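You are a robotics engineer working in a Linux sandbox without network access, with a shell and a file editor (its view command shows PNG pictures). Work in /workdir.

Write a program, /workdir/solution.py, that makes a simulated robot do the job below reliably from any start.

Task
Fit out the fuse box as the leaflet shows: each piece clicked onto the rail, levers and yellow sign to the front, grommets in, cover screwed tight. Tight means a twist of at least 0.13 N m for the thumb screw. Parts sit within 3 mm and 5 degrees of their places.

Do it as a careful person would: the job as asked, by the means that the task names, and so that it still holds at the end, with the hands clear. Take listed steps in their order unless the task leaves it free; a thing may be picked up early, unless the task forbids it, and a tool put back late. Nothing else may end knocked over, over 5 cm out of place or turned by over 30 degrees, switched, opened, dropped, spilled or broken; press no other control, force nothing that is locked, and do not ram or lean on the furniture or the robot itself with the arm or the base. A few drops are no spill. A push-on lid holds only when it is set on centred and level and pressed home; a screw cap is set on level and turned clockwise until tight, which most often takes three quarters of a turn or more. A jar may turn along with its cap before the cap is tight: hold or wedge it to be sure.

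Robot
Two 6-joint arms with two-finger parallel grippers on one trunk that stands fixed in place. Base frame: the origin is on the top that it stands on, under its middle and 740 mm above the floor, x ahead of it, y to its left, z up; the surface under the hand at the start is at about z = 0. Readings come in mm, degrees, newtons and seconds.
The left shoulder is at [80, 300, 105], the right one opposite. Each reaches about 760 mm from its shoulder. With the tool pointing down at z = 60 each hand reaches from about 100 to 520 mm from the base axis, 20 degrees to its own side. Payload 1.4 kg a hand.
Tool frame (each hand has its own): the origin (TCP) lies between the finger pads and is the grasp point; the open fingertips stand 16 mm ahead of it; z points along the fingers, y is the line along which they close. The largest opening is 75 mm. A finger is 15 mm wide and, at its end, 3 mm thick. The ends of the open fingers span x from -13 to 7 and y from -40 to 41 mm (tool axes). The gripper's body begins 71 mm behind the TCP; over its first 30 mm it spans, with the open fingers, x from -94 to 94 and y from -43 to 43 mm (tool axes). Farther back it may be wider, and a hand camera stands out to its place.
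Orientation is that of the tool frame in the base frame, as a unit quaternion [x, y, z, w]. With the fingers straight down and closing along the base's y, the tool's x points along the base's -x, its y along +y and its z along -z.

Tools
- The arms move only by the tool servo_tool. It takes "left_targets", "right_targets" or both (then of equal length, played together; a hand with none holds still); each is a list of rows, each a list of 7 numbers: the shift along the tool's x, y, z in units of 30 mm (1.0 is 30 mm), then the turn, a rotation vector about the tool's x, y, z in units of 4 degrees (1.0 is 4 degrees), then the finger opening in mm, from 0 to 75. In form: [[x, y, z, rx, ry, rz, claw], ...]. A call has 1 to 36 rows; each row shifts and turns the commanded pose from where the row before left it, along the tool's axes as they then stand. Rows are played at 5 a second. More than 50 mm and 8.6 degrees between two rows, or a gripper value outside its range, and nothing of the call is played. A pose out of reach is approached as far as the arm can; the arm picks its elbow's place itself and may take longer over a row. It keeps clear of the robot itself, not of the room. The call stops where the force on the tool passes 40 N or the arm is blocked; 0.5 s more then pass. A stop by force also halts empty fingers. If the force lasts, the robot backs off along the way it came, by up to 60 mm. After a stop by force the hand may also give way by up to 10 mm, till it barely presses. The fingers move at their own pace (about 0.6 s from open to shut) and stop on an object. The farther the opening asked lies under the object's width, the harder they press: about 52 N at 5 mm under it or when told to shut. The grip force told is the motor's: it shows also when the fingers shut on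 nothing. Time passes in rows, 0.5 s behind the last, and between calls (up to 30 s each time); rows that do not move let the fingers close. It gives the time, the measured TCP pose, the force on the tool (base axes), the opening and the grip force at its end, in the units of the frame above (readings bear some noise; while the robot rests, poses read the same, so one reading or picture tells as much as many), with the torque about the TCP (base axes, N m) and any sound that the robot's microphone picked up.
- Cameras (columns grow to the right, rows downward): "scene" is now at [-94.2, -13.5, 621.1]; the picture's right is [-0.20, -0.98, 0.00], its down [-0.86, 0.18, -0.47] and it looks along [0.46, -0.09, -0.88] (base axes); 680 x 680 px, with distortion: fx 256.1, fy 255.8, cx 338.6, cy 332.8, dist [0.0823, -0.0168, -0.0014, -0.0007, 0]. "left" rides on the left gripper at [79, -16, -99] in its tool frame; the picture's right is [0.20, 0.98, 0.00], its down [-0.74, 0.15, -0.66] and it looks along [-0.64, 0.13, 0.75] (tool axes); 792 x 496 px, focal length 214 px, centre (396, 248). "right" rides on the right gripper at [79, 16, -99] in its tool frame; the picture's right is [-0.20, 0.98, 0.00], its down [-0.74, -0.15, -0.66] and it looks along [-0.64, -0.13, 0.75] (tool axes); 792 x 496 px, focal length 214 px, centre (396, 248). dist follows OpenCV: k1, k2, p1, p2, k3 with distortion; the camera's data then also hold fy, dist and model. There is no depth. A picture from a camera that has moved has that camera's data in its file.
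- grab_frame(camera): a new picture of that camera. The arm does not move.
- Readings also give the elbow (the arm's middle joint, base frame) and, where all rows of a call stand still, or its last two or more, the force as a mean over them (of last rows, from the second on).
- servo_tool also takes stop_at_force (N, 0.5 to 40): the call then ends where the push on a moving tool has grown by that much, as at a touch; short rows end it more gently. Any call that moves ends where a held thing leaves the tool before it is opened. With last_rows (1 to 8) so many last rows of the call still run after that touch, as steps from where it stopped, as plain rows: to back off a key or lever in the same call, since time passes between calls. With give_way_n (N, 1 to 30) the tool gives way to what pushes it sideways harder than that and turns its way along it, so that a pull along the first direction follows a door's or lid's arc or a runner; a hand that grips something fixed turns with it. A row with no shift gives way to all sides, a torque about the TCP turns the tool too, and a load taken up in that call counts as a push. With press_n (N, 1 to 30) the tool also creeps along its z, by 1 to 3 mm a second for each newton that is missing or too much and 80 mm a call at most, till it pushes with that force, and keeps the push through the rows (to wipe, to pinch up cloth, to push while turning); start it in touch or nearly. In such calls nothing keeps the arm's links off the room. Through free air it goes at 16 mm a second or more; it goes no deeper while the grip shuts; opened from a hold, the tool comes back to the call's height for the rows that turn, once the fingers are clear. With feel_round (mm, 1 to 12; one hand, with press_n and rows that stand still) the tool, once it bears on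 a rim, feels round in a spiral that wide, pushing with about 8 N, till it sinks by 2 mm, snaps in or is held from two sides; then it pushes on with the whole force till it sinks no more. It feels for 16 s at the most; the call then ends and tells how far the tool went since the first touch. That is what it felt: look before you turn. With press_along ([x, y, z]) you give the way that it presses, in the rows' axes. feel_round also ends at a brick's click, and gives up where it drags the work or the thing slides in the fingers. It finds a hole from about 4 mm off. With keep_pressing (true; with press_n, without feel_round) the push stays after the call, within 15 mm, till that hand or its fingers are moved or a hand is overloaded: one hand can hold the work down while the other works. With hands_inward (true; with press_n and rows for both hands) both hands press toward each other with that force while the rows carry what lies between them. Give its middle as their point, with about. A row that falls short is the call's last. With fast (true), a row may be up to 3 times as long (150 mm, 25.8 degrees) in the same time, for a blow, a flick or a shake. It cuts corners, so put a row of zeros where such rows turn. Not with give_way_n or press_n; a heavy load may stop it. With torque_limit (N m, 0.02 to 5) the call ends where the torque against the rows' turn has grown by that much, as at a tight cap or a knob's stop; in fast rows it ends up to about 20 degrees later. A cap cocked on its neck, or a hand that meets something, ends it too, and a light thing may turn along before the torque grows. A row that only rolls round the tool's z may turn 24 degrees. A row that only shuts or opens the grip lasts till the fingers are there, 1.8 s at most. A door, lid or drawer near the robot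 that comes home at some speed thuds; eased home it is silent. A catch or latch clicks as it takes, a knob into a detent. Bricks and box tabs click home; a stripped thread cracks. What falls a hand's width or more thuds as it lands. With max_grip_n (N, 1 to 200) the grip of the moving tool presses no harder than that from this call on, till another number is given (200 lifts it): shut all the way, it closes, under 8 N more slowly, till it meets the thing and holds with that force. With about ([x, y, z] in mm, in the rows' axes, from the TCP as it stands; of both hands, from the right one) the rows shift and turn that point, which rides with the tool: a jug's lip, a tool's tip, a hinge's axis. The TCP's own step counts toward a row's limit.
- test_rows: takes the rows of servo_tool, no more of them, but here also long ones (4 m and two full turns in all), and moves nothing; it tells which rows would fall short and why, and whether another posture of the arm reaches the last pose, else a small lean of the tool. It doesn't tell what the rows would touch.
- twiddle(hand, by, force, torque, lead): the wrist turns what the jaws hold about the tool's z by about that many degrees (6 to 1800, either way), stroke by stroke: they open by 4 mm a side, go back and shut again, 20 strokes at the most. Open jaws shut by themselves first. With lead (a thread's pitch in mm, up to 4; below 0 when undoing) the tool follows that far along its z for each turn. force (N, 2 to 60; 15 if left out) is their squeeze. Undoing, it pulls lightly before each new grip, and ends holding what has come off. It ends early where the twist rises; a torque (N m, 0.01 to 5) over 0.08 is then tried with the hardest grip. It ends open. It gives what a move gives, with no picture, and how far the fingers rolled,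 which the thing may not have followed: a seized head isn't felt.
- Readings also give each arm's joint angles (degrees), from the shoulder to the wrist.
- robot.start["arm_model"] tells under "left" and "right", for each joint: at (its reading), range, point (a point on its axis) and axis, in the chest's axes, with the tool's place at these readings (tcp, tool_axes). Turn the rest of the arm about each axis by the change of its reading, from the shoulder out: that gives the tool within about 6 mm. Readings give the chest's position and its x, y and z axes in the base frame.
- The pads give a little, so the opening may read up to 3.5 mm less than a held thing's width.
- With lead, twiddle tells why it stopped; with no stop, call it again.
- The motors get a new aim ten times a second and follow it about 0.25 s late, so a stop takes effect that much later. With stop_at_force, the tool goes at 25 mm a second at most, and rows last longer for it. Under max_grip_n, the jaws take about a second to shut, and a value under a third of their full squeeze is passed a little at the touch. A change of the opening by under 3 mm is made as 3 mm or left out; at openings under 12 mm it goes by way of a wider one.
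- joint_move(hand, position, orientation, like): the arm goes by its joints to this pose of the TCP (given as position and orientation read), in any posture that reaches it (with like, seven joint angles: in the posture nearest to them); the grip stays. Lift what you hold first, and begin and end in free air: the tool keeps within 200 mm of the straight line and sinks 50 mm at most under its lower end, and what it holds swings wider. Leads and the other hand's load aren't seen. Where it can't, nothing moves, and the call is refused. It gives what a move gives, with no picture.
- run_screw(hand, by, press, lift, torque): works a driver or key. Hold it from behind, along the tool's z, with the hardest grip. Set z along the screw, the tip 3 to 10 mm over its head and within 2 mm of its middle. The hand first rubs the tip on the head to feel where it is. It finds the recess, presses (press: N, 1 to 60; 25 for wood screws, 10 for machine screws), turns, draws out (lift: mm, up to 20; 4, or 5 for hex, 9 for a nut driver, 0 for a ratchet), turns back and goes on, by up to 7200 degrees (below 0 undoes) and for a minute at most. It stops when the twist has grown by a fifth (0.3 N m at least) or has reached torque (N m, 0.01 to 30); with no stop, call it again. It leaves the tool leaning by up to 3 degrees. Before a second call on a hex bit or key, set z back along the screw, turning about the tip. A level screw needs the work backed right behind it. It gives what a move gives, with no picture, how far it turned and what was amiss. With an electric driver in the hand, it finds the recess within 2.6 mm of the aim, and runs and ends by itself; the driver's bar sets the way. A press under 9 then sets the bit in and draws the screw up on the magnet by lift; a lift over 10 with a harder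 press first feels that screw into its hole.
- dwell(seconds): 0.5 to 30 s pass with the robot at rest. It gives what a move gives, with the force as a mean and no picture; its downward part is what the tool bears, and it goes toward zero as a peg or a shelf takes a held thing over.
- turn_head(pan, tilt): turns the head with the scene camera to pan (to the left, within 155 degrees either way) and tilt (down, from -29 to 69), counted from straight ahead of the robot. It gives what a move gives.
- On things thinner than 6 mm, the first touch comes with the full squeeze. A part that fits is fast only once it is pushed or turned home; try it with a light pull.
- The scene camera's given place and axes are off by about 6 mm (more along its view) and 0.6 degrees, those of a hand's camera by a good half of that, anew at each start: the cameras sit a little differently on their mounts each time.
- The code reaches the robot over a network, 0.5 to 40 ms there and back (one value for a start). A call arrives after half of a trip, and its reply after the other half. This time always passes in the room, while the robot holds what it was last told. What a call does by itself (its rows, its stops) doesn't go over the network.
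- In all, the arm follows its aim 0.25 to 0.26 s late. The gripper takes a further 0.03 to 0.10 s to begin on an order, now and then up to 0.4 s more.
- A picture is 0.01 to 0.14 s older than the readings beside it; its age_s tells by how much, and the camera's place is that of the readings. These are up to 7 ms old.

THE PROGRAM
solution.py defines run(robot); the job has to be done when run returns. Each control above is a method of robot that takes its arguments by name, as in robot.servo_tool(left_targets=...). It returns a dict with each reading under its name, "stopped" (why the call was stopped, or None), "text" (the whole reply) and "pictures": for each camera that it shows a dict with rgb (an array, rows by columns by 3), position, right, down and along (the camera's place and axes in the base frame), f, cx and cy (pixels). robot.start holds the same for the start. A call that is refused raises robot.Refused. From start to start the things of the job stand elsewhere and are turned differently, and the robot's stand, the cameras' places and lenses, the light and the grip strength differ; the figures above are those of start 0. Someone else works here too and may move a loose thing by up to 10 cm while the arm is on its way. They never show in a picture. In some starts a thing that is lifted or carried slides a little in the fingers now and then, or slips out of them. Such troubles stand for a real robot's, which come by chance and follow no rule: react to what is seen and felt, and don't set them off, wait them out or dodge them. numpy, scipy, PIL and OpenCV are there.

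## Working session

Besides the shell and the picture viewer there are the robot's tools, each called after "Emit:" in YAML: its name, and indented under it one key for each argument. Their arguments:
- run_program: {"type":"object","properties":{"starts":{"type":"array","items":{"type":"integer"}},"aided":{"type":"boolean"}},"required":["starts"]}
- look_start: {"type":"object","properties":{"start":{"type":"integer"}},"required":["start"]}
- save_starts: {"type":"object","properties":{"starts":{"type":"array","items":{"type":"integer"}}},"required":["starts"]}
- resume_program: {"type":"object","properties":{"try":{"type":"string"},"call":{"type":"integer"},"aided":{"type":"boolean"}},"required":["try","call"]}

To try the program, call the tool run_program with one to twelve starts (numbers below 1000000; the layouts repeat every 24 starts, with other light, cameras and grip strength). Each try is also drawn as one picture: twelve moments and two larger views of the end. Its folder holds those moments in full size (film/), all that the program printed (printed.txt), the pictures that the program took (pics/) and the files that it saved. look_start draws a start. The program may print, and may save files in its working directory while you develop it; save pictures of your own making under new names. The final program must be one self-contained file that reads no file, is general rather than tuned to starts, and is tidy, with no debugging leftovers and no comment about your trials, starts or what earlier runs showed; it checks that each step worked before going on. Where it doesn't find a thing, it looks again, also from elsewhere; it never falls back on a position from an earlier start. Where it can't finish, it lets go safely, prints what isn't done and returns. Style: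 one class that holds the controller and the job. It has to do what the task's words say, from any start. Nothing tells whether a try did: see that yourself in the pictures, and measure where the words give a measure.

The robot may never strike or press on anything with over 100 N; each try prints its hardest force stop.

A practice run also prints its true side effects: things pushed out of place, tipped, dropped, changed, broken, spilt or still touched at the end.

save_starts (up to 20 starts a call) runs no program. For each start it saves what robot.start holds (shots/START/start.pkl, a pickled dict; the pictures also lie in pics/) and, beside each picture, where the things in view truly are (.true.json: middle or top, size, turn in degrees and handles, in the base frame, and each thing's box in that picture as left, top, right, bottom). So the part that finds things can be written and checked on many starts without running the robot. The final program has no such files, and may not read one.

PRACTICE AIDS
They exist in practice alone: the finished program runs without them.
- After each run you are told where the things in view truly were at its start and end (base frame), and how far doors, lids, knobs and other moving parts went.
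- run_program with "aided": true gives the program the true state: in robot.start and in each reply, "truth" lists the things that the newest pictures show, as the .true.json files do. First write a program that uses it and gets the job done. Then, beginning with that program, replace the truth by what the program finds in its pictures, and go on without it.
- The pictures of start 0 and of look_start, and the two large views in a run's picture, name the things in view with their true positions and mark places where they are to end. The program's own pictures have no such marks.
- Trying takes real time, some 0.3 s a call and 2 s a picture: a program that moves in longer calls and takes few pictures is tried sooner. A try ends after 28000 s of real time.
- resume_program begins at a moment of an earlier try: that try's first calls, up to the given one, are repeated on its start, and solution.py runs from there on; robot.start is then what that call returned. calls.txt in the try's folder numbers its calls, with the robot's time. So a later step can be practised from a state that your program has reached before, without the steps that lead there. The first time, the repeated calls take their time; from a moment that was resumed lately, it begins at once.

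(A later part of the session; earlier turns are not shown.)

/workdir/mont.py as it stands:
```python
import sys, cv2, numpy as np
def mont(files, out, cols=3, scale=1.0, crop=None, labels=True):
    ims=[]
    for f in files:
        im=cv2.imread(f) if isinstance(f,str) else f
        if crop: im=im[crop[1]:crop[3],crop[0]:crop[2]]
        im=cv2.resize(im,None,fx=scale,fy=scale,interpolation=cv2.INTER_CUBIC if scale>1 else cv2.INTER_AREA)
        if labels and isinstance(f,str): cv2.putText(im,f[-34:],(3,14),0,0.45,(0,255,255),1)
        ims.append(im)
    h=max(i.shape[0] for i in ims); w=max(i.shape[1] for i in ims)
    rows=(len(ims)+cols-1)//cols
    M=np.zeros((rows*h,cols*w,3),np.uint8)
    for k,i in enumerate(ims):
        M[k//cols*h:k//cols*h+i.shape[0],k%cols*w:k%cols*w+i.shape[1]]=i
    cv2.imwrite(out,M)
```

View /workdir/v/a.png

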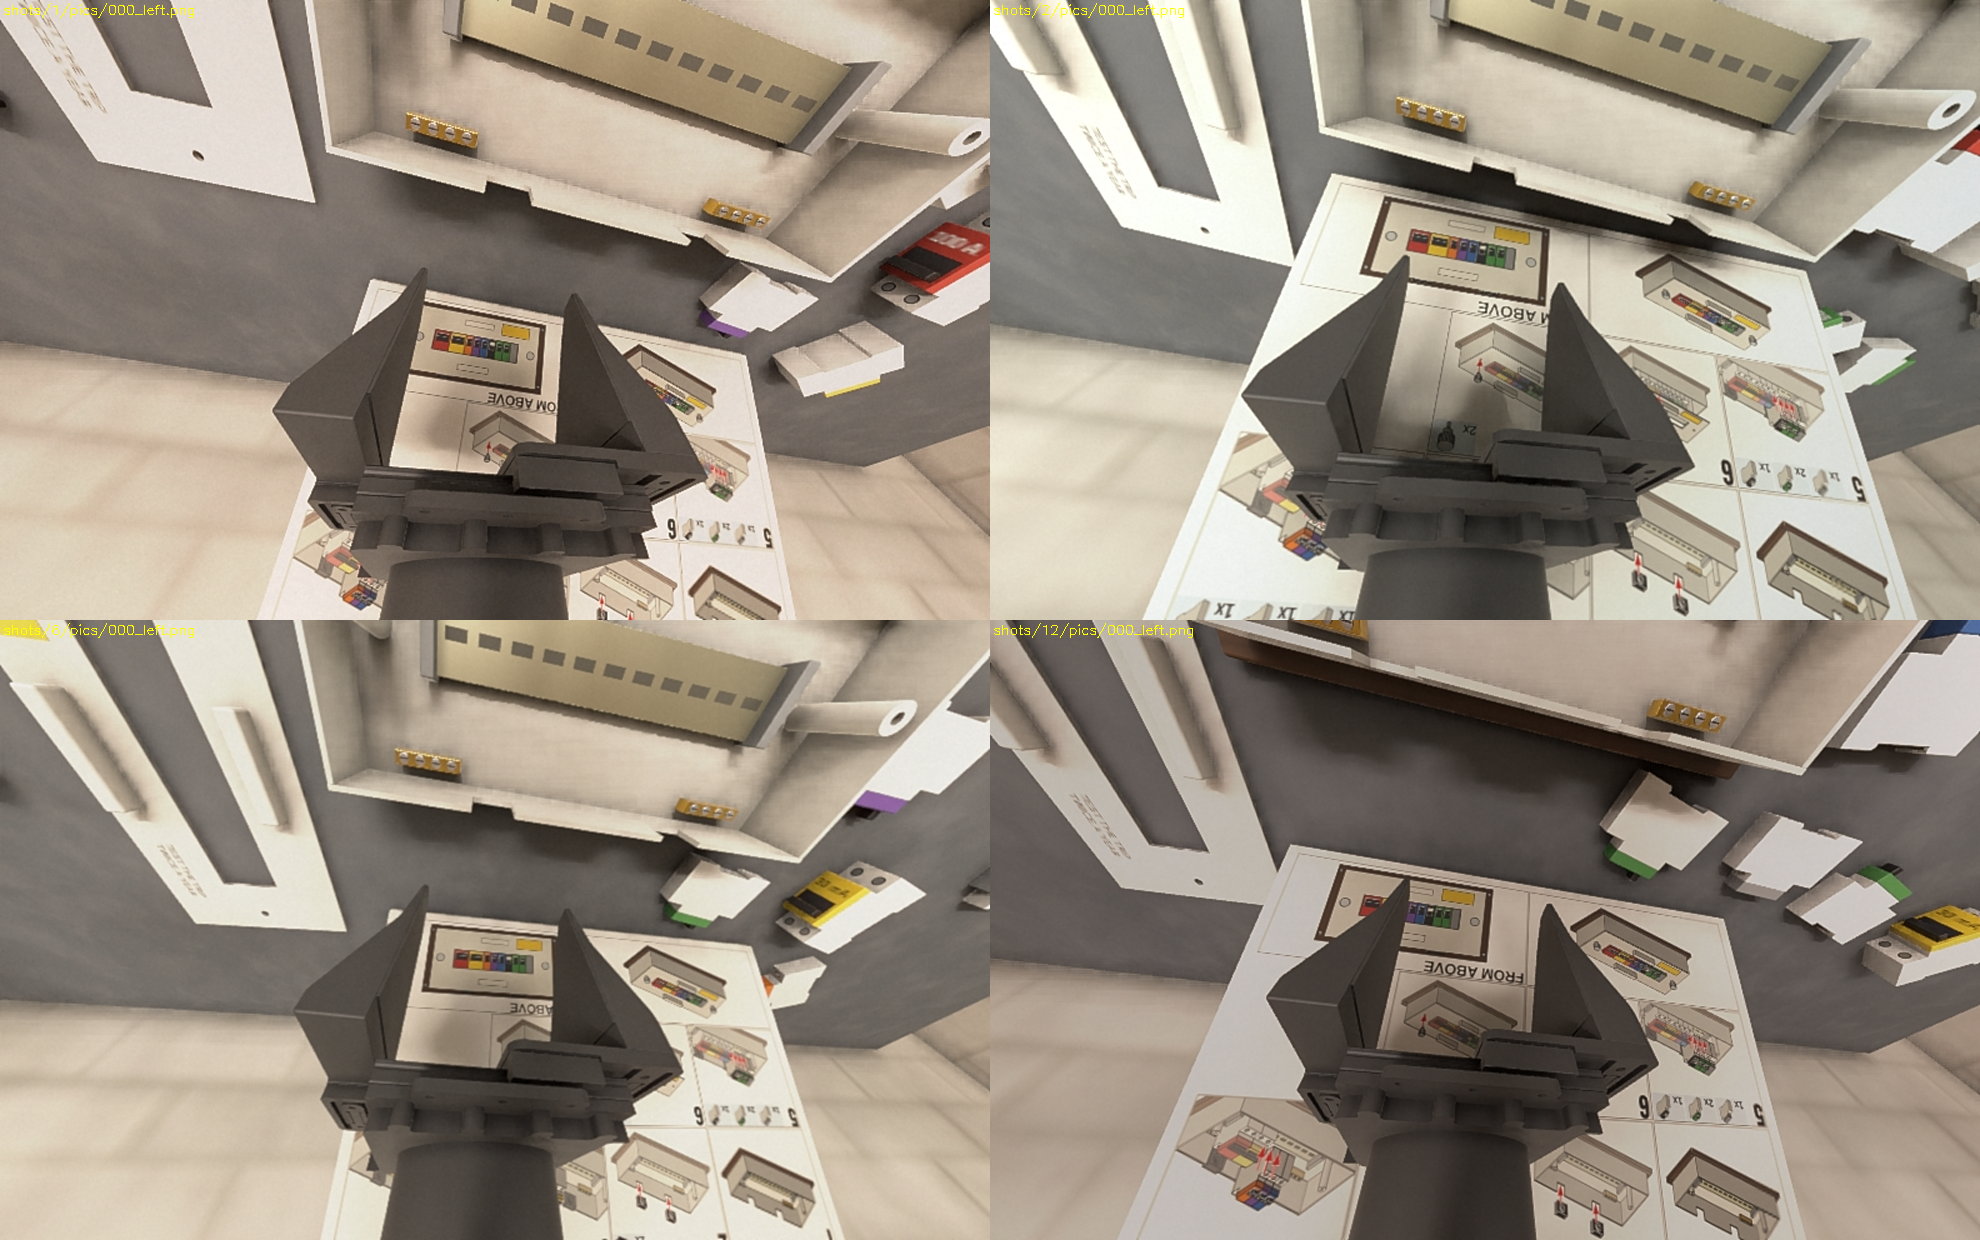

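```bash
cd /workdir; cat > t_arm.py <<'E'
import pickle, numpy as np
from scipy.spatial.transform import Rotation as Rot
np.set_printoptions(precision=2,suppress=True,linewidth=200)
def fk(m,q):
    T=np.eye(4); pts=[]
    for i in range(7):
        a=np.array(m['axis'][i]);p=np.array(m['point'][i])
        pts.append((T[:3,:3]@p+T[:3,3],T[:3,:3]@a))
        if not a.any(): continue
        R=Rot.from_rotvec(a/np.linalg.norm(a)*np.radians(q[i]-m['at'][i])).as_matrix()
        A=np.eye(4);A[:3,:3]=R;A[:3,3]=p-R@p
        T=T@A
    return pts,T[:3,:3]@m['tcp']+T[:3,3],T[:3,:3]@np.array(m['tool_axes']).T
for s in [0,1,5,22]:
    st=pickle.load(open('shots/%d/start.pkl'%s,'rb'))
    for h in ['left','right']:
        m=st['arm_model'][h]
        pts,p,R=fk(m,[0,0,0,90,90,90,0])
        print(s,h,np.array([x[0] for x in pts]).ravel(),p)
        if s==0: print(np.array([x[1] for x in pts]),R)
        c=st['pictures'][h]; Rt=Rot.from_quat(st[h+'_orientation']).as_matrix()
        print('   cam',Rt.T@(c['position']-st[h+'_position']),Rt.T@c['right']*100,Rt.T@c['down']*100,Rt.T@c['along']*100, st['chest position'])
E
python3 t_arm.py
```

```text
0 left [ 60.   300.   -40.9   80.   299.96   0.    80.   299.96   0.    79.99 300.01 263.98 325.04 299.94 324.07 364.47 299.95 250.05 325.01 300.   214.77] [280.99 300.01  83.73]
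[[ 0.  0. -1.]
 [ 0.  1.  0.]
 [ 0.  0.  0.]
 [ 0.  1.  0.]
 [ 0.  1. -0.]
 [ 1. -0. -0.]
 [ 0.  0.  1.]] [[-1.  0. -0.]
 [ 0.  1. -0.]
 [ 0. -0. -1.]]
   cam [ 78.5  -15.5  -99.33] [20.4  97.9  -0.14] [-73.86  15.3  -65.65] [-64.25  13.5   75.43] [0.1, 0.1, 105.1]
0 right [  60.   -300.    -40.9    80.01 -299.98    0.     80.01 -299.98    0.     80.01 -300.01  263.99  325.   -299.99  324.01  364.46 -300.03  250.03  324.96 -300.05  214.71] [ 280.95 -300.02   83.72]
[[ 0.  0.  1.]
 [ 0.  1.  0.]
 [ 0.  0.  0.]
 [ 0.  1. -0.]
 [ 0.  1. -0.]
 [-1.  0. -0.]
 [ 0. -0. -1.]] [[-1.  0.  0.]
 [ 0.  1. -0.]
 [-0. -0. -1.]]
   cam [ 77.6   15.71 -99.31] [-20.16  97.95  -0.03] [-73.94 -15.24 -65.58] [-64.24 -13.19  75.49] [0.1, 0.1, 105.1]
1 left [ 60.   300.   -40.9   80.   299.93  -0.    80.   299.93   0.    79.94 299.97 264.02 325.   299.95 324.01 364.44 300.   250.06 325.03 300.01 214.8 ] [281.02 300.05  83.74]
   cam [ 78.   -16.6  -99.31] [20.39 97.9  -0.1 ] [-73.67  15.28 -65.89] [-64.48  13.52  75.23] [0.1, 0.3, 105.1]
1 right [  60.   -300.    -40.9    80.   -299.93    0.     80.   -299.93    0.     80.03 -299.97  264.01  324.95 -299.99  324.03  364.52 -300.03  250.1   324.98 -299.99  214.79] [ 281.01 -299.98   83.71]
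   cam [ 78.74  15.15 -99.08] [-20.14  97.95   0.02] [-73.77 -15.15 -65.79] [-64.44 -13.26  75.31] [0.1, 0.3, 105.1]
5 left [ 60.   300.   -40.9   80.   300.02   0.    80.   300.02   0.    80.01 300.   264.   324.93 299.94 324.04 364.51 299.97 250.06 324.95 299.96 214.71] [280.97 300.05  83.72]
   cam [ 79.04 -15.45 -99.37] [20.24 97.93 -0.02] [-73.88  15.24 -65.64] [-64.29  13.3   75.44] [0.1, -0.1, 105.0]
5 right [  60.   -300.    -40.9    80.   -299.93   -0.     80.   -299.93   -0.     80.03 -300.01  264.01  324.96 -299.97  324.01  364.49 -300.02  250.01  324.99 -300.01  214.67] [ 280.96 -300.03   83.69]
   cam [ 77.64  16.85 -99.25] [-20.32  97.92   0.  ] [-73.88 -15.32 -65.63] [-64.26 -13.33  75.45] [0.1, -0.1, 105.0]
22 left [ 60.   300.   -40.9   80.   299.93  -0.    80.   299.93   0.    80.   299.98 264.08 324.94 299.96 324.06 364.5  300.01 250.07 324.94 300.02 214.74] [281.04 299.99  83.81]
   cam [ 79.97 -16.16 -99.28] [20.32 97.91 -0.03] [-73.78  15.3  -65.75] [-64.36  13.39  75.35] [0.1, -0.0, 105.0]
22 right [  60.   -300.    -40.9    80.   -299.94   -0.     80.   -299.94   -0.     79.96 -299.98  264.02  325.01 -299.99  324.05  364.54 -299.98  250.04  325.02 -299.98  214.77] [ 281.05 -299.94   83.69]
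   cam [ 78.79  17.39 -99.33] [-20.3   97.92   0.14] [-73.83 -15.21 -65.72] [-64.33 -13.44  75.37] [0.1, -0.0, 105.0]
```

```bash
cd /workdir; cat > kin.py <<'E'
import numpy as np, math
from scipy.spatial.transform import Rotation as Rot
D=math.pi/180
def Rx(a): c,s=math.cos(a),math.sin(a); return np.array([[1,0,0],[0,c,-s],[0,s,c]])
def Ry(a): c,s=math.cos(a),math.sin(a); return np.array([[c,0,s],[0,1,0],[-s,0,c]])
def Rz(a): c,s=math.cos(a),math.sin(a); return np.array([[c,-s,0],[s,c,0],[0,0,1]])
def T(R=np.eye(3),p=(0,0,0)):
    M=np.eye(4);M[:3,:3]=R;M[:3,3]=p;return M
def inv(M): return T(M[:3,:3].T,-M[:3,:3].T@M[:3,3])
DOWN=np.diag([-1.,1,-1])
SIDE={'left':1,'right':-1}
def canon(hand,j):
    s=SIDE[hand]
    return np.array([-s*j[0],j[1],j[3],j[4],s*(j[5]-90),s*j[6]])
def uncanon(hand,q):
    s=SIDE[hand]
    return [-s*q[0],q[1],0,q[2],q[3],90+s*q[4],s*q[5]]
def limits(hand):
    return (np.array([-173 if hand=='left' else -148,-88,2,-88,-88,-118.]),np.array([148 if hand=='left' else 173,118,175,88,88,118.]))
def frames(hand,q):
    a=np.asarray(q)*D
    F1=T(Rz(a[0]),(60,300*SIDE[hand],0))
    F2=F1@T(Ry(a[1]),(20,0,105))
    F3=F2@T(Ry(a[2]-90*D),(0,0,264))
    F4=F3@T(Ry(a[3]-90*D),(245,0,60))
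    F5=F4@T(Rx(a[4]),(0,0,-74))
    F6=F5@T(Rz(a[5]))
    return F1,F2,F3,F4,F5,F6,F6@T(DOWN,(-44,0,-166.3))
def fk(hand,q): return frames(hand,q)[-1]
L3=math.hypot(245,60); B3=math.atan2(245,60)
def ik(hand,M,margin=0.):
    R=M[:3,:3]@DOWN
    W=M[:3,3]-R@np.array([-44,0,-166.3])-np.array([60,300*SIDE[hand],0])
    lo,hi=limits(hand); out=[]
    for a1 in (math.atan2(W[1],W[0]),math.atan2(-W[1],-W[0])):
        Q=Rz(-a1)@R; w=Rz(-a1)@W
        a5=math.asin(max(-1,min(1,-Q[1,2]))); ph=math.atan2(Q[0,2],Q[2,2]); a6=math.atan2(Q[1,0],Q[1,1])
        x=w[0]+74*math.sin(ph)-20; z=w[2]+74*math.cos(ph)-105
        c=(x*x+z*z-264**2-L3**2)/(2*264*L3)
        if abs(c)>1: continue
        for e in (math.acos(c),-math.acos(c)):
            a2=math.atan2(x,z)-math.atan2(L3*math.sin(e),264+L3*math.cos(e))
            a3=e-B3+90*D
            a4=ph+180*D-a2-a3
            q=np.array([a1,a2,a3,a4,a5,a6])/D
            q[1]=(q[1]+180)%360-180; q[3]=(q[3]+180)%360-180
            if (q>=lo+margin).all() and (q<=hi-margin).all(): out.append(q)
    return out
def pose(r,hand): return T(Rot.from_quat(r[hand+'_orientation']).as_matrix(),r[hand+'_position'])
def row(A,B,claw):
    d=inv(A)@B
    return [*(d[:3,3]/30),*(Rot.from_matrix(d[:3,:3]).as_rotvec()/D/4),claw]
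def diff(A,B):
    d=inv(A)@B
    return np.linalg.norm(d[:3,3]),Rot.from_matrix(d[:3,:3]).magnitude()/D
E
cat > solution.py <<'E'
import sys,time,pickle,os
sys.path.insert(0,'/workdir')
from kin import *
np.set_printoptions(precision=1,suppress=True,linewidth=200)
def run(robot):
    print(os.getcwd(), [a for a in dir(robot) if not a.startswith('_')])
    r=robot.start
    def show(tag,r,t0):
        print(tag,'t',r['clock'],'real %.2f'%(time.time()-t0),r['left_position'],canon('left',r['left_joint angles']),r['left_ft_force'],r['stopped'],list(r.get('pictures',{})))
    z=[0,0,0,0,0,0,75]
    for k in range(3):
        t0=time.time(); r=robot.servo_tool(left_targets=[z]); show('zero',r,t0)
    print(r['text']); print(list(r))
    for k in range(6):
        t0=time.time(); r=robot.servo_tool(left_targets=[[1/30,0,0,0,0,0,75]]); show('x-1',r,t0)
    for k in range(3):
        t0=time.time(); r=robot.servo_tool(left_targets=[[1,0,0,0,0,0,75]]); show('x-30',r,t0)
    for k in range(6):
        t0=time.time(); r=robot.servo_tool(left_targets=[[-1/30,0,0,0,0,0,75]]); show('x+1',r,t0)
    for k in range(4):
        t0=time.time(); r=robot.servo_tool(left_targets=[[0,0,1/30,0,0,0,75]]); show('z-1',r,t0)
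    for k in range(4):
        t0=time.time(); r=robot.servo_tool(left_targets=[[0,0,-1/30,0,0,0,75]]); show('z+1',r,t0)
    t0=time.time(); r=robot.servo_tool(left_targets=[z]*30); show('zero30',r,t0)
    t0=time.time(); r=robot.grab_frame(camera='left'); print(time.time()-t0, list(r), r['text']); x=r['pictures']['left']['rgb'].mean(); print(time.time()-t0)
    t0=time.time(); r=robot.dwell(seconds=1); show('dwell',r,t0)
    r=robot.test_rows(left_targets=[[0,0,-3,0,0,0,75]]); print(r)
    for w in (50,30,15,0):
        t0=time.time(); r=robot.servo_tool(left_targets=[[0,0,0,0,0,0,w]]); show('w',r,t0);print(r['left_width'],r['left_gripper_force']); robot.grab_frame(camera='left')
E
```

```text
(no output)
```

Emit:
run_program:
  starts: [3]
  aided: true

```text
start 3: the program ran to its end; ended at 31 s after 38 calls; force stops 0; side effects: none; picture: runs/004_start3/film.png
truly, at the start (base frame, mm): cable grommet middle [335.0, -82.0, 13.0], turned -92.0 degrees; cable grommet middle [295.0, -104.0, 13.0], turned -104.0 degrees; fuse box cover middle [230.0, 88.0, 10.0], turned -17.0 degrees; isolator middle [224.0, 823.0, 18.0], turned -111.0 degrees; trip switch middle [79.0, 514.0, 18.0], turned 18.0 degrees; cooker trip middle [251.0, 706.0, 9.0], turned 125.0 degrees; ring trip middle [217.0, 591.0, 9.0], turned 57.0 degrees; heater trip middle [134.0, 758.0, 9.0], turned 6.0 degrees; shed trip middle [343.0, 619.0, 9.0], turned -176.0 degrees; lighting trip middle [461.0, 690.0, 9.0], turned -113.0 degrees; lighting trip middle [410.0, 837.0, 9.0], turned -54.0 degrees; blanking piece middle [414.0, 511.0, 9.0], turned -119.0 degrees; thumb screw middle [220.0, -63.0, 19.0], turned -90.0 degrees; thumb screw middle [220.0, -117.0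, 19.0], turned -90.0 degrees; leaflet middle [579.0, 400.0, 133.0], turned -90.0 degrees
truly, at the end (base frame, mm): cable grommet middle [335.0, -82.0, 13.0], turned -92.0 degrees; cable grommet middle [295.0, -104.0, 13.0], turned -104.0 degrees; fuse box cover middle [230.0, 88.0, 10.0], turned -17.0 degrees; isolator middle [224.0, 823.0, 18.0], turned -111.0 degrees; trip switch middle [79.0, 514.0, 18.0], turned 18.0 degrees; cooker trip middle [251.0, 706.0, 9.0], turned 125.0 degrees; ring trip middle [217.0, 591.0, 9.0], turned 57.0 degrees; heater trip middle [134.0, 758.0, 9.0], turned 6.0 degrees; shed trip middle [343.0, 619.0, 9.0], turned -176.0 degrees; lighting trip middle [461.0, 690.0, 9.0], turned -113.0 degrees; lighting trip middle [410.0, 837.0, 9.0], turned -54.0 degrees; blanking piece middle [414.0, 511.0, 9.0], turned -119.0 degrees; thumb screw middle [220.0, -63.0, 19.0], turned -90.0 degrees; thumb screw middle [220.0, -117.0, 19.0], turned -90.0 degrees; leaflet middle [579.0, 400.0, 133.0], turned -90.0 degrees
335.0, -82.0, 13.0], 'size': [34.0, 14.0, 27.0], 'yaw': -92.0, 'tilt': 0, 'foot_top_z': [0.0, 27.0]}, {'name': 'cable grommet', 'centre': [295.0, -104.0, 13.0], 'size': [34.0, 14.0, 27.0], 'yaw': -104.0, 'tilt': 0, 'foot_top_z': [0.0, 27.0]}, {'name': 'fuse box cover', 'centre': [230.0, 88.0, 10.0], 'size': [300.0, 150.0, 20.0], 'yaw': -17.0, 'tilt': 0, 'foot_top_z': [0.0, 20.0]}, {'name': 'isolator', 'centre': [224.0, 823.0, 18.0], 'size': [36.0, 81.0, 70.0], 'yaw': -111.0, 'tilt': 90, 'foot_top_z': [0.0, 36.0]}, {'name': 'trip switch', 'centre': [79.0, 514.0, 18.0], 'size': [36.0, 81.0, 70.0], 'yaw': 18.0, 'tilt': 90, 'foot_top_z': [0.0, 36.0]}, {'name': 'cooker trip', 'centre': [251.0, 706.0, 9.0], 'size': [18.0, 81.0, 70.0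], 'yaw': 125.0, 'tilt': 90, 'foot_top_z': [0.0, 18.0]}, {'name': 'ring trip', 'centre': [217.0, 591.0, 9.0], 'size': [18.0, 81.0, 70.0], 'yaw': 57.0, 'tilt': 90, 'foot_top_z': [0.0, 18.0]}, {'name': 'heater trip', 'centre': [134.0, 758.0, 9.0], 'size': [18.0, 81.0, 70.0], 'yaw': 6.0, 'tilt': 90, 'foot_top_z': [0.0, 18.0]}, {'name': 'shed trip', 'centre': [343.0, 619.0, 9.0], 'size': [18.0, 81.0, 70.0], 'yaw': -176.0, 'tilt': 90, 'foot_top_z': [0.0, 18.0]}, {'name': 'lighting trip', 'centre': [461.0, 690.0, 9.0], 'size': [18.0, 81.0, 70.0], 'yaw': -113.0, 'tilt': 90, 'foot_top_z': [0.0, 18.0]}, {'name': 'lighting trip', 'centre': [410.0, 837.0, 9.0], 'size': [18.0, 81.0, 70.0], 'yaw': -54.0, 'tilt': 90, 'foot_top_z': [0.0, 18.0]}, {'name': 'blanking piece', 'centre': [414.0, 511.0, 9.0], 'size': [18.0, 81.0, 62.0], 'yaw': -119.0, 'tilt': 90, 'foot_top_z': [0.0, 18.0]}, {'name': 'thumb screw', 'centre': [220.0, -63.0, 19.0], 'size': [19.0, 19.0, 31.0], 'yaw': -90.0, 'tilt': 0, 'foot_top_z': [3.0, 34.0]}, {'name': 'thumb screw', 'centre': [220.0, -117.0, 19.0], 'size': [19.0, 19.0, 31.0], 'yaw': -90.0, 'tilt': 0, 'foot_top_z': [3.0, 34.0]}, {'name': 'leaflet', 'centre': [579.0, 400.0, 133.0], 'size': [420.0, 193.0, 265.0], 'yaw': -90.0, 'tilt': 0, 'foot_top_z': [0.0, 265.0]}], 'pictures': {}}
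w t 27.8 real 0.60 [307.5, 296.2, 117.7] [ -0.5   4.7 101.5  74.4  -0.4   0.6] [0.3, -0.9, 0.1] None []
50.0 0.0
w t 28.7 real 0.56 [307.5, 296.2, 117.7] [ -0.5   4.7 101.5  74.4  -0.4   0.6] [0.1, -0.1, 0.4] None []
30.1 0.1
w t 29.6 real 0.62 [307.5, 296.0, 117.7] [ -0.6   4.7 101.5  74.4  -0.4   0.6] [0.3, 0.0, -1.1] None []
15.0 0.0
w t 30.6 real 0.63 [307.5, 296.2, 117.7] [ -0.5   4.7 101.5  74.4  -0.4   0.6] [0.9, 1.1, -0.4] None []
0.0 40.0
```

```bash
cd /workdir; ls runs/004_start3 runs/004_start3/pics; cut -c1-260 runs/004_start3/printed.txt; head -5 runs/004_start3/calls.txt
```

```text
runs/004_start3:
calls.txt
film
film.png
pics
printed.txt
solution.py

runs/004_start3/pics:
000_left.json
000_left.png
000_right.json
000_right.png
000_scene.json
000_scene.png
032_left.json
032_left.png
036_left.json
036_left.png
038_left.json
038_left.png
040_left.json
040_left.png
043_left.json
043_left.png
/workdir/runs/004_start3 ['Refused', 'start']
zero t 0.8 real 0.55 [396.5, 296.3, 116.8] [-0.4 25.1 75.9 79.8 -0.3  0.4] [0.9, -0.4, -0.1] None []
zero t 1.5 real 0.53 [396.5, 296.3, 116.8] [-0.4 25.1 75.9 79.8 -0.3  0.4] [-0.2, 0.3, -0.7] None []
zero t 2.2 real 0.51 [396.5, 296.3, 116.8] [-0.4 25.1 75.9 79.8 -0.3  0.4] [0.8, 0.4, 0.0] None []
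clock: 2.2
left_position: [396.5, 296.3, 116.8]
left_orientation: [0.0, 1.0, -0.003, -0.007]
left_ft_force: [0.8, 0.4, 0.0]
left_mean force: [0.39, 0.07, -0.14]
left_wrist_torque: [0.0, 0.03, -0.01]
left_width: 74.9
left_gripper_force: 0.1
left_joint angles: [0.4, 25.1, 0.0, 75.9, 79.8, 89.7, 0.4]
left_elbow: [191.8, 299.1, 344.2]
right_position: [397.9, -296.2, 121.7]
right_orientation: [0.0, 1.0, 0.003, -0.011]
right_ft_force: [-0.5, -0.7, -0.3]
right_mean force: [-0.09, -0.26, -0.03]
right_wrist_torque: [0.03, 0.01, 0.02]
right_width: 74.9
right_gripper_force: 0.0
right_joint angles: [0.5, 26.0, 0.0, 73.6, 81.7, 89.7, 0.4]
right_elbow: [196.0, -299.1, 341.9]
left joints allow a turn about the tool's z of: [120.0, -120.0]
chest position: [-0.0, -0.0, 105.0]
chest axes: [[1.0, 0.0, 0.0], [0.0, 1.0, 0.0], [0.0, 0.0, 1.0]]
head pan, tilt: [33.1, 56.3]
['stopped', 'text', 'clock', 'left_position', 'left_orientation', 'left_ft_force', 'left_mean force', 'left_wrist_torque', 'left_width', 'left_gripper_force', 'left_joint angles', 'left_elbow', 'right_position', 'right_orientation', 'right_ft_force', 'right_me
x-1 t 2.9 real 0.51 [395.6, 296.2, 116.2] [-0.4 25.  76.2 79.8 -0.3  0.4] [1.5, 0.2, 0.2] None []
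x-1 t 3.6 real 0.51 [394.0, 296.3, 115.2] [-0.4 24.9 76.6 79.6 -0.3  0.4] [2.0, -0.1, 1.1] None []
x-1 t 4.4 real 0.52 [392.8, 296.3, 115.5] [-0.4 24.5 77.1 79.6 -0.3  0.4] [3.1, 0.8, 0.5] None []
x-1 t 5.1 real 0.51 [391.3, 296.3, 115.1] [-0.4 24.2 77.6 79.4 -0.3  0.4] [2.4, 0.4, 0.3] None []
x-1 t 5.8 real 0.75 [391.3, 296.3, 115.1] [-0.4 24.2 77.6 79.4 -0.3  0.4] [1.7, -0.2, 1.4] None []
x-1 t 6.5 real 0.50 [389.8, 295.4, 115.1] [-0.5 23.9 78.1 79.3 -0.3  0.4] [0.6, 0.6, 0.0] None []
x-30 t 7.2 real 0.52 [361.3, 297.0, 116.3] [-0.3 17.1 87.  77.  -0.3  0.4] [4.6, -0.5, 1.5] None []
x-30 t 8.0 real 0.54 [332.9, 297.5, 118.0] [-0.3 10.7 94.6 75.7 -0.3  0.3] [3.7, -0.9, 1.6] None []
x-30 t 8.7 real 0.52 [301.5, 296.4, 118.6] [ -0.6   3.8 102.3  74.9  -0.3   0.5] [3.1, 0.3, 0.9] None []
x+1 t 9.4 real 0.45 [301.1, 296.2, 118.5] [ -0.6   3.9 102.3  75.   -0.4   0.5] [0.2, 0.7, -0.1] None []
x+1 t 10.1 real 0.53 [302.0, 296.4, 118.4] [ -0.6   3.9 102.3  74.7  -0.4   0.5] [0.0, -0.3, 0.6] None []
x+1 t 10.8 real 0.80 [302.2, 296.5, 118.3] [ -0.5   3.9 102.3  74.7  -0.4   0.5] [-1.1, 0.4, 0.8] None []
x+1 t 11.6 real 0.45 [302.5, 296.3, 117.6] [ -0.5   4.1 102.3  74.7  -0.3   0.5] [-1.2, 0.2, -0.8] None []
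x+1 t 12.3 real 0.45 [303.1, 296.8, 116.7] [ -0.4   4.3 102.2  74.6  -0.3   0.5] [-3.7, -0.6, -2.1] None []
x+1 t 13.0 real 0.45 [304.1, 296.0, 116.8] [ -0.6   4.5 102.   74.6  -0.4   0.6] [-3.4, 1.3, -2.3] None []
z-1 t 13.7 real 0.44 [304.6, 296.2, 116.6] [ -0.6   4.4 102.   74.4  -0.4   0.5] [-0.5, -0.3, -0.1] None []
z-1 t 14.4 real 0.45 [305.7, 296.3, 116.4] [ -0.5   4.5 102.   74.1  -0.4   0.5] [-0.1, 0.4, 0.4] None []
z-1 t 15.2 real 0.44 [305.6, 296.3, 115.5] [ -0.5   4.4 102.3  73.9  -0.3   0.5] [0.7, -0.1, 0.3] None []
z-1 t 15.9 real 0.88 [305.0, 297.0, 113.6] [ -0.4   4.4 102.7  73.7  -0.3   0.5] [-1.9, -1.6, -0.6] None []
z+1 t 16.6 real 0.45 [304.8, 296.1, 113.6] [ -0.6   4.4 102.7  73.7  -0.4   0.5] [-0.4, 0.6, -0.6] None []
z+1 t 17.3 real 0.45 [304.7, 295.6, 114.8] [ -0.6   4.5 102.5  74.   -0.4   0.6] [0.4, 1.1, -1.5] None []
z+1 t 18.1 real 0.44 [305.8, 296.1, 116.0] [ -0.6   4.5 102.   74.1  -0.4   0.6] [-0.9, 1.6, -0.3] None []
z+1 t 18.8 real 0.45 [307.1, 296.1, 117.7] [ -0.6   4.7 101.5  74.4  -0.4   0.6] [-0.7, 0.7, -1.5] None []
zero30 t 25.3 real 3.45 [307.3, 296.1, 117.7] [ -0.6   4.7 101.4  74.4  -0.4   0.6] [-0.9, 0.0, 0.0] None []
0.8310906887054443 ['stopped', 'text', 'taken', 'truth', 'pictures'] taken
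0.8316938877105713
dwell t 26.8 real 0.83 [307.3, 296.0, 117.8] [ -0.6   4.7 101.4  74.4  -0.4   0.6] [-0.9, -0.1, -0.8] None []
{'stopped': None, 'text': 'left hand would fall short: row 1 (row 1: joint 4 at its end (1 is at the shoulder); short by 34.0 mm and 0.0 degrees; no clear posture reaches the last pose from here; it does with the tool turned by [11.0, -11.0, 0.0] degrees about
w t 27.8 real 0.60 [307.5, 296.2, 117.7] [ -0.5   4.7 101.5  74.4  -0.4   0.6] [0.3, -0.9, 0.1] None []
50.0 0.0
w t 28.7 real 0.56 [307.5, 296.2, 117.7] [ -0.5   4.7 101.5  74.4  -0.4   0.6] [0.1, -0.1, 0.4] None []
30.1 0.1
w t 29.6 real 0.62 [307.5, 296.0, 117.7] [ -0.6   4.7 101.5  74.4  -0.4   0.6] [0.3, 0.0, -1.1] None []
15.0 0.0
w t 30.6 real 0.63 [307.5, 296.2, 117.7] [ -0.5   4.7 101.5  74.4  -0.4   0.6] [0.9, 1.1, -0.4] None []
0.0 40.0
1 0.8 s servo_tool
2 1.5 s servo_tool
3 2.2 s servo_tool
4 2.9 s servo_tool
5 3.6 s servo_tool
```

```bash
cd /workdir; cat > dev.py <<'E'
import sys,time,pickle,os
from kin import *
np.set_printoptions(precision=1,suppress=True,linewidth=200)
class Dev:
    def __init__(s,robot):
        s.robot=robot; s.r=robot.start; s.cmd={}; s.claw={'left':75,'right':75}; s.log=[]; s.q={}
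    def sync(s,hand,q=None):
        if q is None: q=canon(hand,s.r[hand+'_joint angles'])
        M=fk(hand,q)
        s.r=s.robot.joint_move(hand=hand,position=list(M[:3,3]),orientation=list(Rot.from_matrix(M[:3,:3]).as_quat()))
        s.cmd[hand]=M; s.q[hand]=np.array(q,float)
    def rows(s,hand,poses,claw=None,**kw):
        if claw is not None: s.claw[hand]=claw
        R=[];A=s.cmd[hand]
        for B in poses: R.append(row(A,B,s.claw[hand])); A=B
        for k in range(0,len(R),36):
            s.r=s.robot.servo_tool(**{hand+'_targets':R[k:k+36]},**kw)
        s.cmd[hand]=A
        if s.r['stopped']: print('STOP',s.r['stopped'])
        return s.r
    def goto(s,hand,q,claw=None,**kw):
        q=np.array(q,float); q0=s.q[hand]; n=1
        while True:
            P=[fk(hand,q0+(q-q0)*k/n) for k in range(n+1)]
            if all(a<45 and b<8.3 for a,b in (diff(P[k],P[k+1]) for k in range(n))): break
            n+=1
        s.q[hand]=q
        return s.rows(hand,P[1:],claw,**kw)
    def line(s,hand,M,step=20,claw=None,**kw):
        A=s.cmd[hand]; a,b=diff(A,M); n=max(1,int(np.ceil(max(a/step,b/8))))
        rv=Rot.from_matrix(A[:3,:3].T@M[:3,:3]).as_rotvec()
        P=[T(A[:3,:3]@Rot.from_rotvec(rv*k/n).as_matrix(),A[:3,3]+(M[:3,3]-A[:3,3])*k/n) for k in range(1,n+1)]
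        sol=ik(hand,M)
        if sol: s.q[hand]=min(sol,key=lambda q:abs(q-s.q[hand]).sum())
        return s.rows(hand,P,claw,**kw)
    def pic(s,cam,tag=''):
        p=s.robot.grab_frame(camera=cam)
        e={'cam':cam,'tag':tag,'pic':p['pictures'][cam],'r':{k:v for k,v in s.r.items() if k not in('pictures','text','arm_model')},'truth':p.get('truth'),'cmd':dict(s.cmd),'q':dict(s.q)}
        s.log.append(e); return e
    def save(s): pickle.dump(s.log,open('log.pkl','wb'))
    def show(s,hand,tag=''):
        r=s.r
        e=''
        if hand in s.cmd: e=pose(r,hand)[:3,3]-s.cmd[hand][:3,3]
        print(tag,'t',r['clock'],r[hand+'_position'],'err',e,canon(hand,r[hand+'_joint angles'])-s.q[hand],'F',r[hand+'_ft_force'],'w',r[hand+'_width'],r['stopped'],[l for l in r['text'].split('\n') if 'sound' in l])
def tool(hand,p,tilt=0,spin=0,roll=0):
    az=math.atan2(p[1]-300*SIDE[hand],p[0]-60)
    return T(Rz(az)@Ry(-tilt*D)@Rx(roll*D)@Rz(spin*D)@DOWN,p)
def best(hand,p,tilt=0,spin=0,roll=0):
    for t in range(tilt,90,3):
        s=ik(hand,tool(hand,p,t,spin,roll),3)
        if s: return s[0]
    raise Exception('no ik %s'%(p,))
E
cat > solution.py <<'E'
import sys
sys.path.insert(0,'/workdir')
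from dev import *
def run(robot):
    d=Dev(robot); h='left'
    d.sync(h); d.show(h,'sync'); d.pic(h,'s')
    def v(p,tilt=0,spin=0,roll=0,tag='',h='left'):
        q=best(h,p,tilt,spin,roll); d.goto(h,q); d.show(h,tag); d.pic(h,tag)
    # box
    for p,t,s,r in [((300,300,125),0,0,0),((230,300,125),0,0,0),((200,300,125),20,0,0),((230,300,160),20,0,0),((260,380,125),0,0,0),((260,220,125),0,0,0),
        ((280,220,125),0,90,0),((280,300,125),0,90,0),((280,380,125),0,90,0),((280,380,125),0,-90,0),((280,300,125),0,-90,0),((280,220,125),0,-90,0),((330,300,125),0,-45,0),((330,300,125),0,45,0)]:
        v(p,t,s,r,'box')
    # leaflet
    for p,t,s,r in [((380,400,170),20,0,0),((400,400,220),45,0,0),((400,500,240),50,0,0),((400,320,240),50,0,0),((450,420,300),50,0,0),((430,330,140),20,0,0)]:
        v(p,t,s,r,'leaf')
    v((300,450,150),20,0,0,'pieces')
    for p,t,s,r in [((200,560,130),10,0,0),((220,600,70),0,0,0),((220,600,70),0,70,0),((220,600,70),0,-70,0),((250,700,70),20,0,0),((250,700,70),20,70,0),((250,700,70),20,-70,0),((224,800,90),30,0,0),((340,620,70),10,0,0),((340,620,70),10,80,0),((340,620,70),10,-80,0),((80,520,90),0,0,0),((80,520,90),0,80,0),((80,520,90),0,-80,0),((130,750,70),20,0,0),((400,560,90),20,0,0),((400,560,90),20,-70,0)]:
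        v(p,t,s,r,'pieces')
    v((300,450,150),20,0,0,'pieces')
    v((300,200,150),20,0,0,'cover')
    for p,t,s,r in [((230,100,130),5,0,0),((230,100,70),0,0,0),((230,100,70),0,80,0),((230,100,70),0,-80,0),((230,-30,70),10,0,0),((220,-70,55),10,0,0),((220,-70,55),10,80,0),((310,-80,60),20,0,0),((310,-80,60),20,80,0),((310,-80,60),20,-80,0)]:
        v(p,t,s,r,'cover')
    v((300,100,150),20,0,0,'cover')
    d.pic('scene')
    d.save()
E
```

```text
(no output)
```

Emit:
run_program:
  starts: [3]
  aided: true

```text
start 3: the program ran to its end; ended at 115 s after 105 calls; force stops 0; side effects: none; picture: runs/005_start3/film.png
truly, at the start (base frame, mm): cable grommet middle [335.0, -82.0, 13.0], turned -92.0 degrees; cable grommet middle [295.0, -104.0, 13.0], turned -104.0 degrees; fuse box cover middle [230.0, 88.0, 10.0], turned -17.0 degrees; isolator middle [224.0, 823.0, 18.0], turned -111.0 degrees; trip switch middle [79.0, 514.0, 18.0], turned 18.0 degrees; cooker trip middle [251.0, 706.0, 9.0], turned 125.0 degrees; ring trip middle [217.0, 591.0, 9.0], turned 57.0 degrees; heater trip middle [134.0, 758.0, 9.0], turned 6.0 degrees; shed trip middle [343.0, 619.0, 9.0], turned -176.0 degrees; lighting trip middle [461.0, 690.0, 9.0], turned -113.0 degrees; lighting trip middle [410.0, 837.0, 9.0], turned -54.0 degrees; blanking piece middle [414.0, 511.0, 9.0], turned -119.0 degrees; thumb screw middle [220.0, -63.0, 19.0], turned -90.0 degrees; thumb screw middle [220.0, -117.0, 19.0], turned -90.0 degrees; leaflet middle [579.0, 400.0, 133.0], turned -90.0 degrees
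truly, at the end (base frame, mm): cable grommet middle [335.0, -82.0, 13.0], turned -92.0 degrees; cable grommet middle [295.0, -104.0, 13.0], turned -104.0 degrees; fuse box cover middle [227.0, 57.0, 10.0], turned -20.0 degrees; isolator middle [224.0, 823.0, 18.0], turned -111.0 degrees; trip switch middle [79.0, 514.0, 18.0], turned 18.0 degrees; cooker trip middle [251.0, 706.0, 9.0], turned 125.0 degrees; ring trip middle [217.0, 591.0, 9.0], turned 57.0 degrees; heater trip middle [134.0, 758.0, 9.0], turned 6.0 degrees; lighting trip middle [410.0, 837.0, 9.0], turned -54.0 degrees; blanking piece middle [414.0, 511.0, 9.0], turned -119.0 degrees; thumb screw middle [220.0, -63.0, 19.0], turned -90.0 degrees; thumb screw middle [220.0, -117.0, 19.0], turned -90.0 degrees; leaflet middle [579.0, 400.0, 133.0], turned -90.0 degrees
5] [-0.3  0.5 -0.4  0.1  0.3 -0.2] F [3.7, 4.3, 1.3] w 74.9 None []
pieces t 65.5 [340.2, 620.4, 68.3] err [ 0.2  0.4 -1.7] [ 0.2  0.6 -0.7  0.5 -0.3  0.4] F [-2.2, -1.4, -1.5] w 74.9 None []
pieces t 69.0 [81.9, 523.0, 89.8] err [ 1.9  3.  -0.2] [-0.6  0.4 -0.4 -0.2  0.3  0.1] F [0.8, 3.2, 0.9] w 74.9 None []
pieces t 71.6 [82.3, 521.1, 89.1] err [ 2.3  1.1 -0.9] [-0.7  0.4 -0.1 -0.2  0.1  0.1] F [0.1, 1.8, 0.8] w 74.9 None []
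pieces t 76.1 [79.6, 520.6, 89.9] err [-0.4  0.6 -0.1] [-0.1  0.3 -0.1  0.1  0.2  0.2] F [-0.2, 2.2, 1.4] w 74.9 None []
pieces t 78.7 [132.7, 747.5, 70.3] err [ 2.7 -2.5  0.3] [-0.5 -0.1  0.   0.5  0.1 -0.2] F [-1.9, -6.5, -2.1] w 74.9 None []
pieces t 80.9 [400.5, 563.1, 92.4] err [0.5 3.1 2.4] [ 0.3  0.5 -1.2  0.7 -0.1 -0.2] F [5.2, 3.1, 1.6] w 74.9 None []
pieces t 83.4 [400.2, 560.1, 89.2] err [ 0.2  0.1 -0.8] [ 0.   0.3 -0.3  0.3 -0.1  0.1] F [4.6, 2.5, 1.6] w 74.9 None []
pieces t 85.5 [301.3, 451.2, 150.3] err [1.3 1.2 0.3] [-0.1  0.3 -0.3 -0.1  0.2 -0.5] F [2.7, 1.4, 1.9] w 74.9 None []
cover t 87.8 [299.1, 199.9, 147.6] err [-0.9 -0.1 -2.4] [ 0.1 -0.2  0.7 -0.6 -0.4 -0.1] F [-2.8, 1.8, -1.8] w 74.9 None []
cover t 89.1 [228.2, 101.6, 129.7] err [-1.8  1.6 -0.3] [ 0.  -0.7  0.7 -0.3 -0.1 -0. ] F [-1.9, 3.5, -2.5] w 74.9 None []
cover t 90.1 [227.0, 100.5, 72.1] err [-3.   0.5  2.1] [-0.5 -0.8  0.4  0.1  0.1  0.2] F [-2.0, 3.5, -0.7] w 74.9 None []
cover t 92.7 [229.3, 100.2, 69.2] err [-0.7  0.2 -0.8] [-0.2  0.2  0.  -0.   0.1 -0.5] F [-2.9, 1.6, -0.3] w 74.9 None []
cover t 97.3 [230.5, 100.5, 71.1] err [0.5 0.5 1.1] [ 0.1 -0.2 -0.1  0.1 -0.1  0.2] F [-0.7, 1.7, -0.3] w 74.9 None []
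cover t 99.7 [232.2, -24.8, 69.4] err [ 2.2  5.2 -0.6] [ 0.7 -0.3  0.7  0.1 -0.3 -0.8] F [-1.5, 4.4, -1.3] w 74.9 None []
cover t 100.4 [221.3, -64.4, 53.5] err [ 1.3  5.6 -1.5] [ 0.5 -0.9  1.7 -0.7 -0.2 -0.5] F [0.8, 1.5, 0.7] w 74.9 None []
cover t 103.0 [218.9, -69.2, 53.6] err [-1.1  0.8 -1.4] [-0.1  0.2 -0.   0.1  0.  -0.5] F [3.3, -4.4, 0.8] w 74.9 None []
cover t 105.3 [306.3, -79.9, 59.3] err [-3.7  0.1 -0.7] [-0.3 -0.2  0.5  0.1  0.   0.5] F [-1.8, 2.7, -0.9] w 74.9 None []
cover t 107.8 [309.7, -80.8, 57.8] err [-0.3 -0.8 -2.2] [-0.1  0.6 -0.4  0.3  0.2 -0.3] F [3.0, -3.7, 1.8] w 74.9 None []
cover t 112.4 [308.5, -81.2, 59.7] err [-1.5 -1.2 -0.3] [-0.   0.1 -0.1  0.1 -0.4  0.5] F [0.6, -2.0, -0.4] w 74.9 None []
cover t 115.4 [300.6, 96.2, 148.1] err [ 0.6 -3.8 -1.9] [-0.6  0.4  0.1 -0.7  0.1 -0.3] F [-1.5, 1.0, -1.4] w 74.9 None []
```

```bash
cd /workdir; cat > show.py <<'E'
import sys,pickle,cv2,numpy as np
from mont import mont
def load(run):
    import glob
    return pickle.load(open(glob.glob('runs/%03d_*/log.pkl'%run)[0],'rb'))
def show(run,idx,cols=2,scale=1.2,crop=None,out='v/a.png',rot=False):
    L=load(run); ims=[]
    for i in idx:
        im=L[i]['pic']['rgb'][:,:,::-1].copy()
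        if crop: im=im[crop[1]:crop[3],crop[0]:crop[2]]
        if rot: im=im[::-1,::-1]
        im=cv2.resize(im,None,fx=scale,fy=scale,interpolation=cv2.INTER_CUBIC if scale>1 else cv2.INTER_AREA)
        cv2.putText(im,'%d %s'%(i,L[i]['tag']),(3,16),0,0.6,(0,255,255),2); ims.append(im)
    mont(ims,out,cols)
E
python3 -c "
from show import *
show(5,range(15,21),2,1.2,rot=True)
show(5,range(1,15),3,0.75,out='v/b.png')
"
```

```text
(no output)
```

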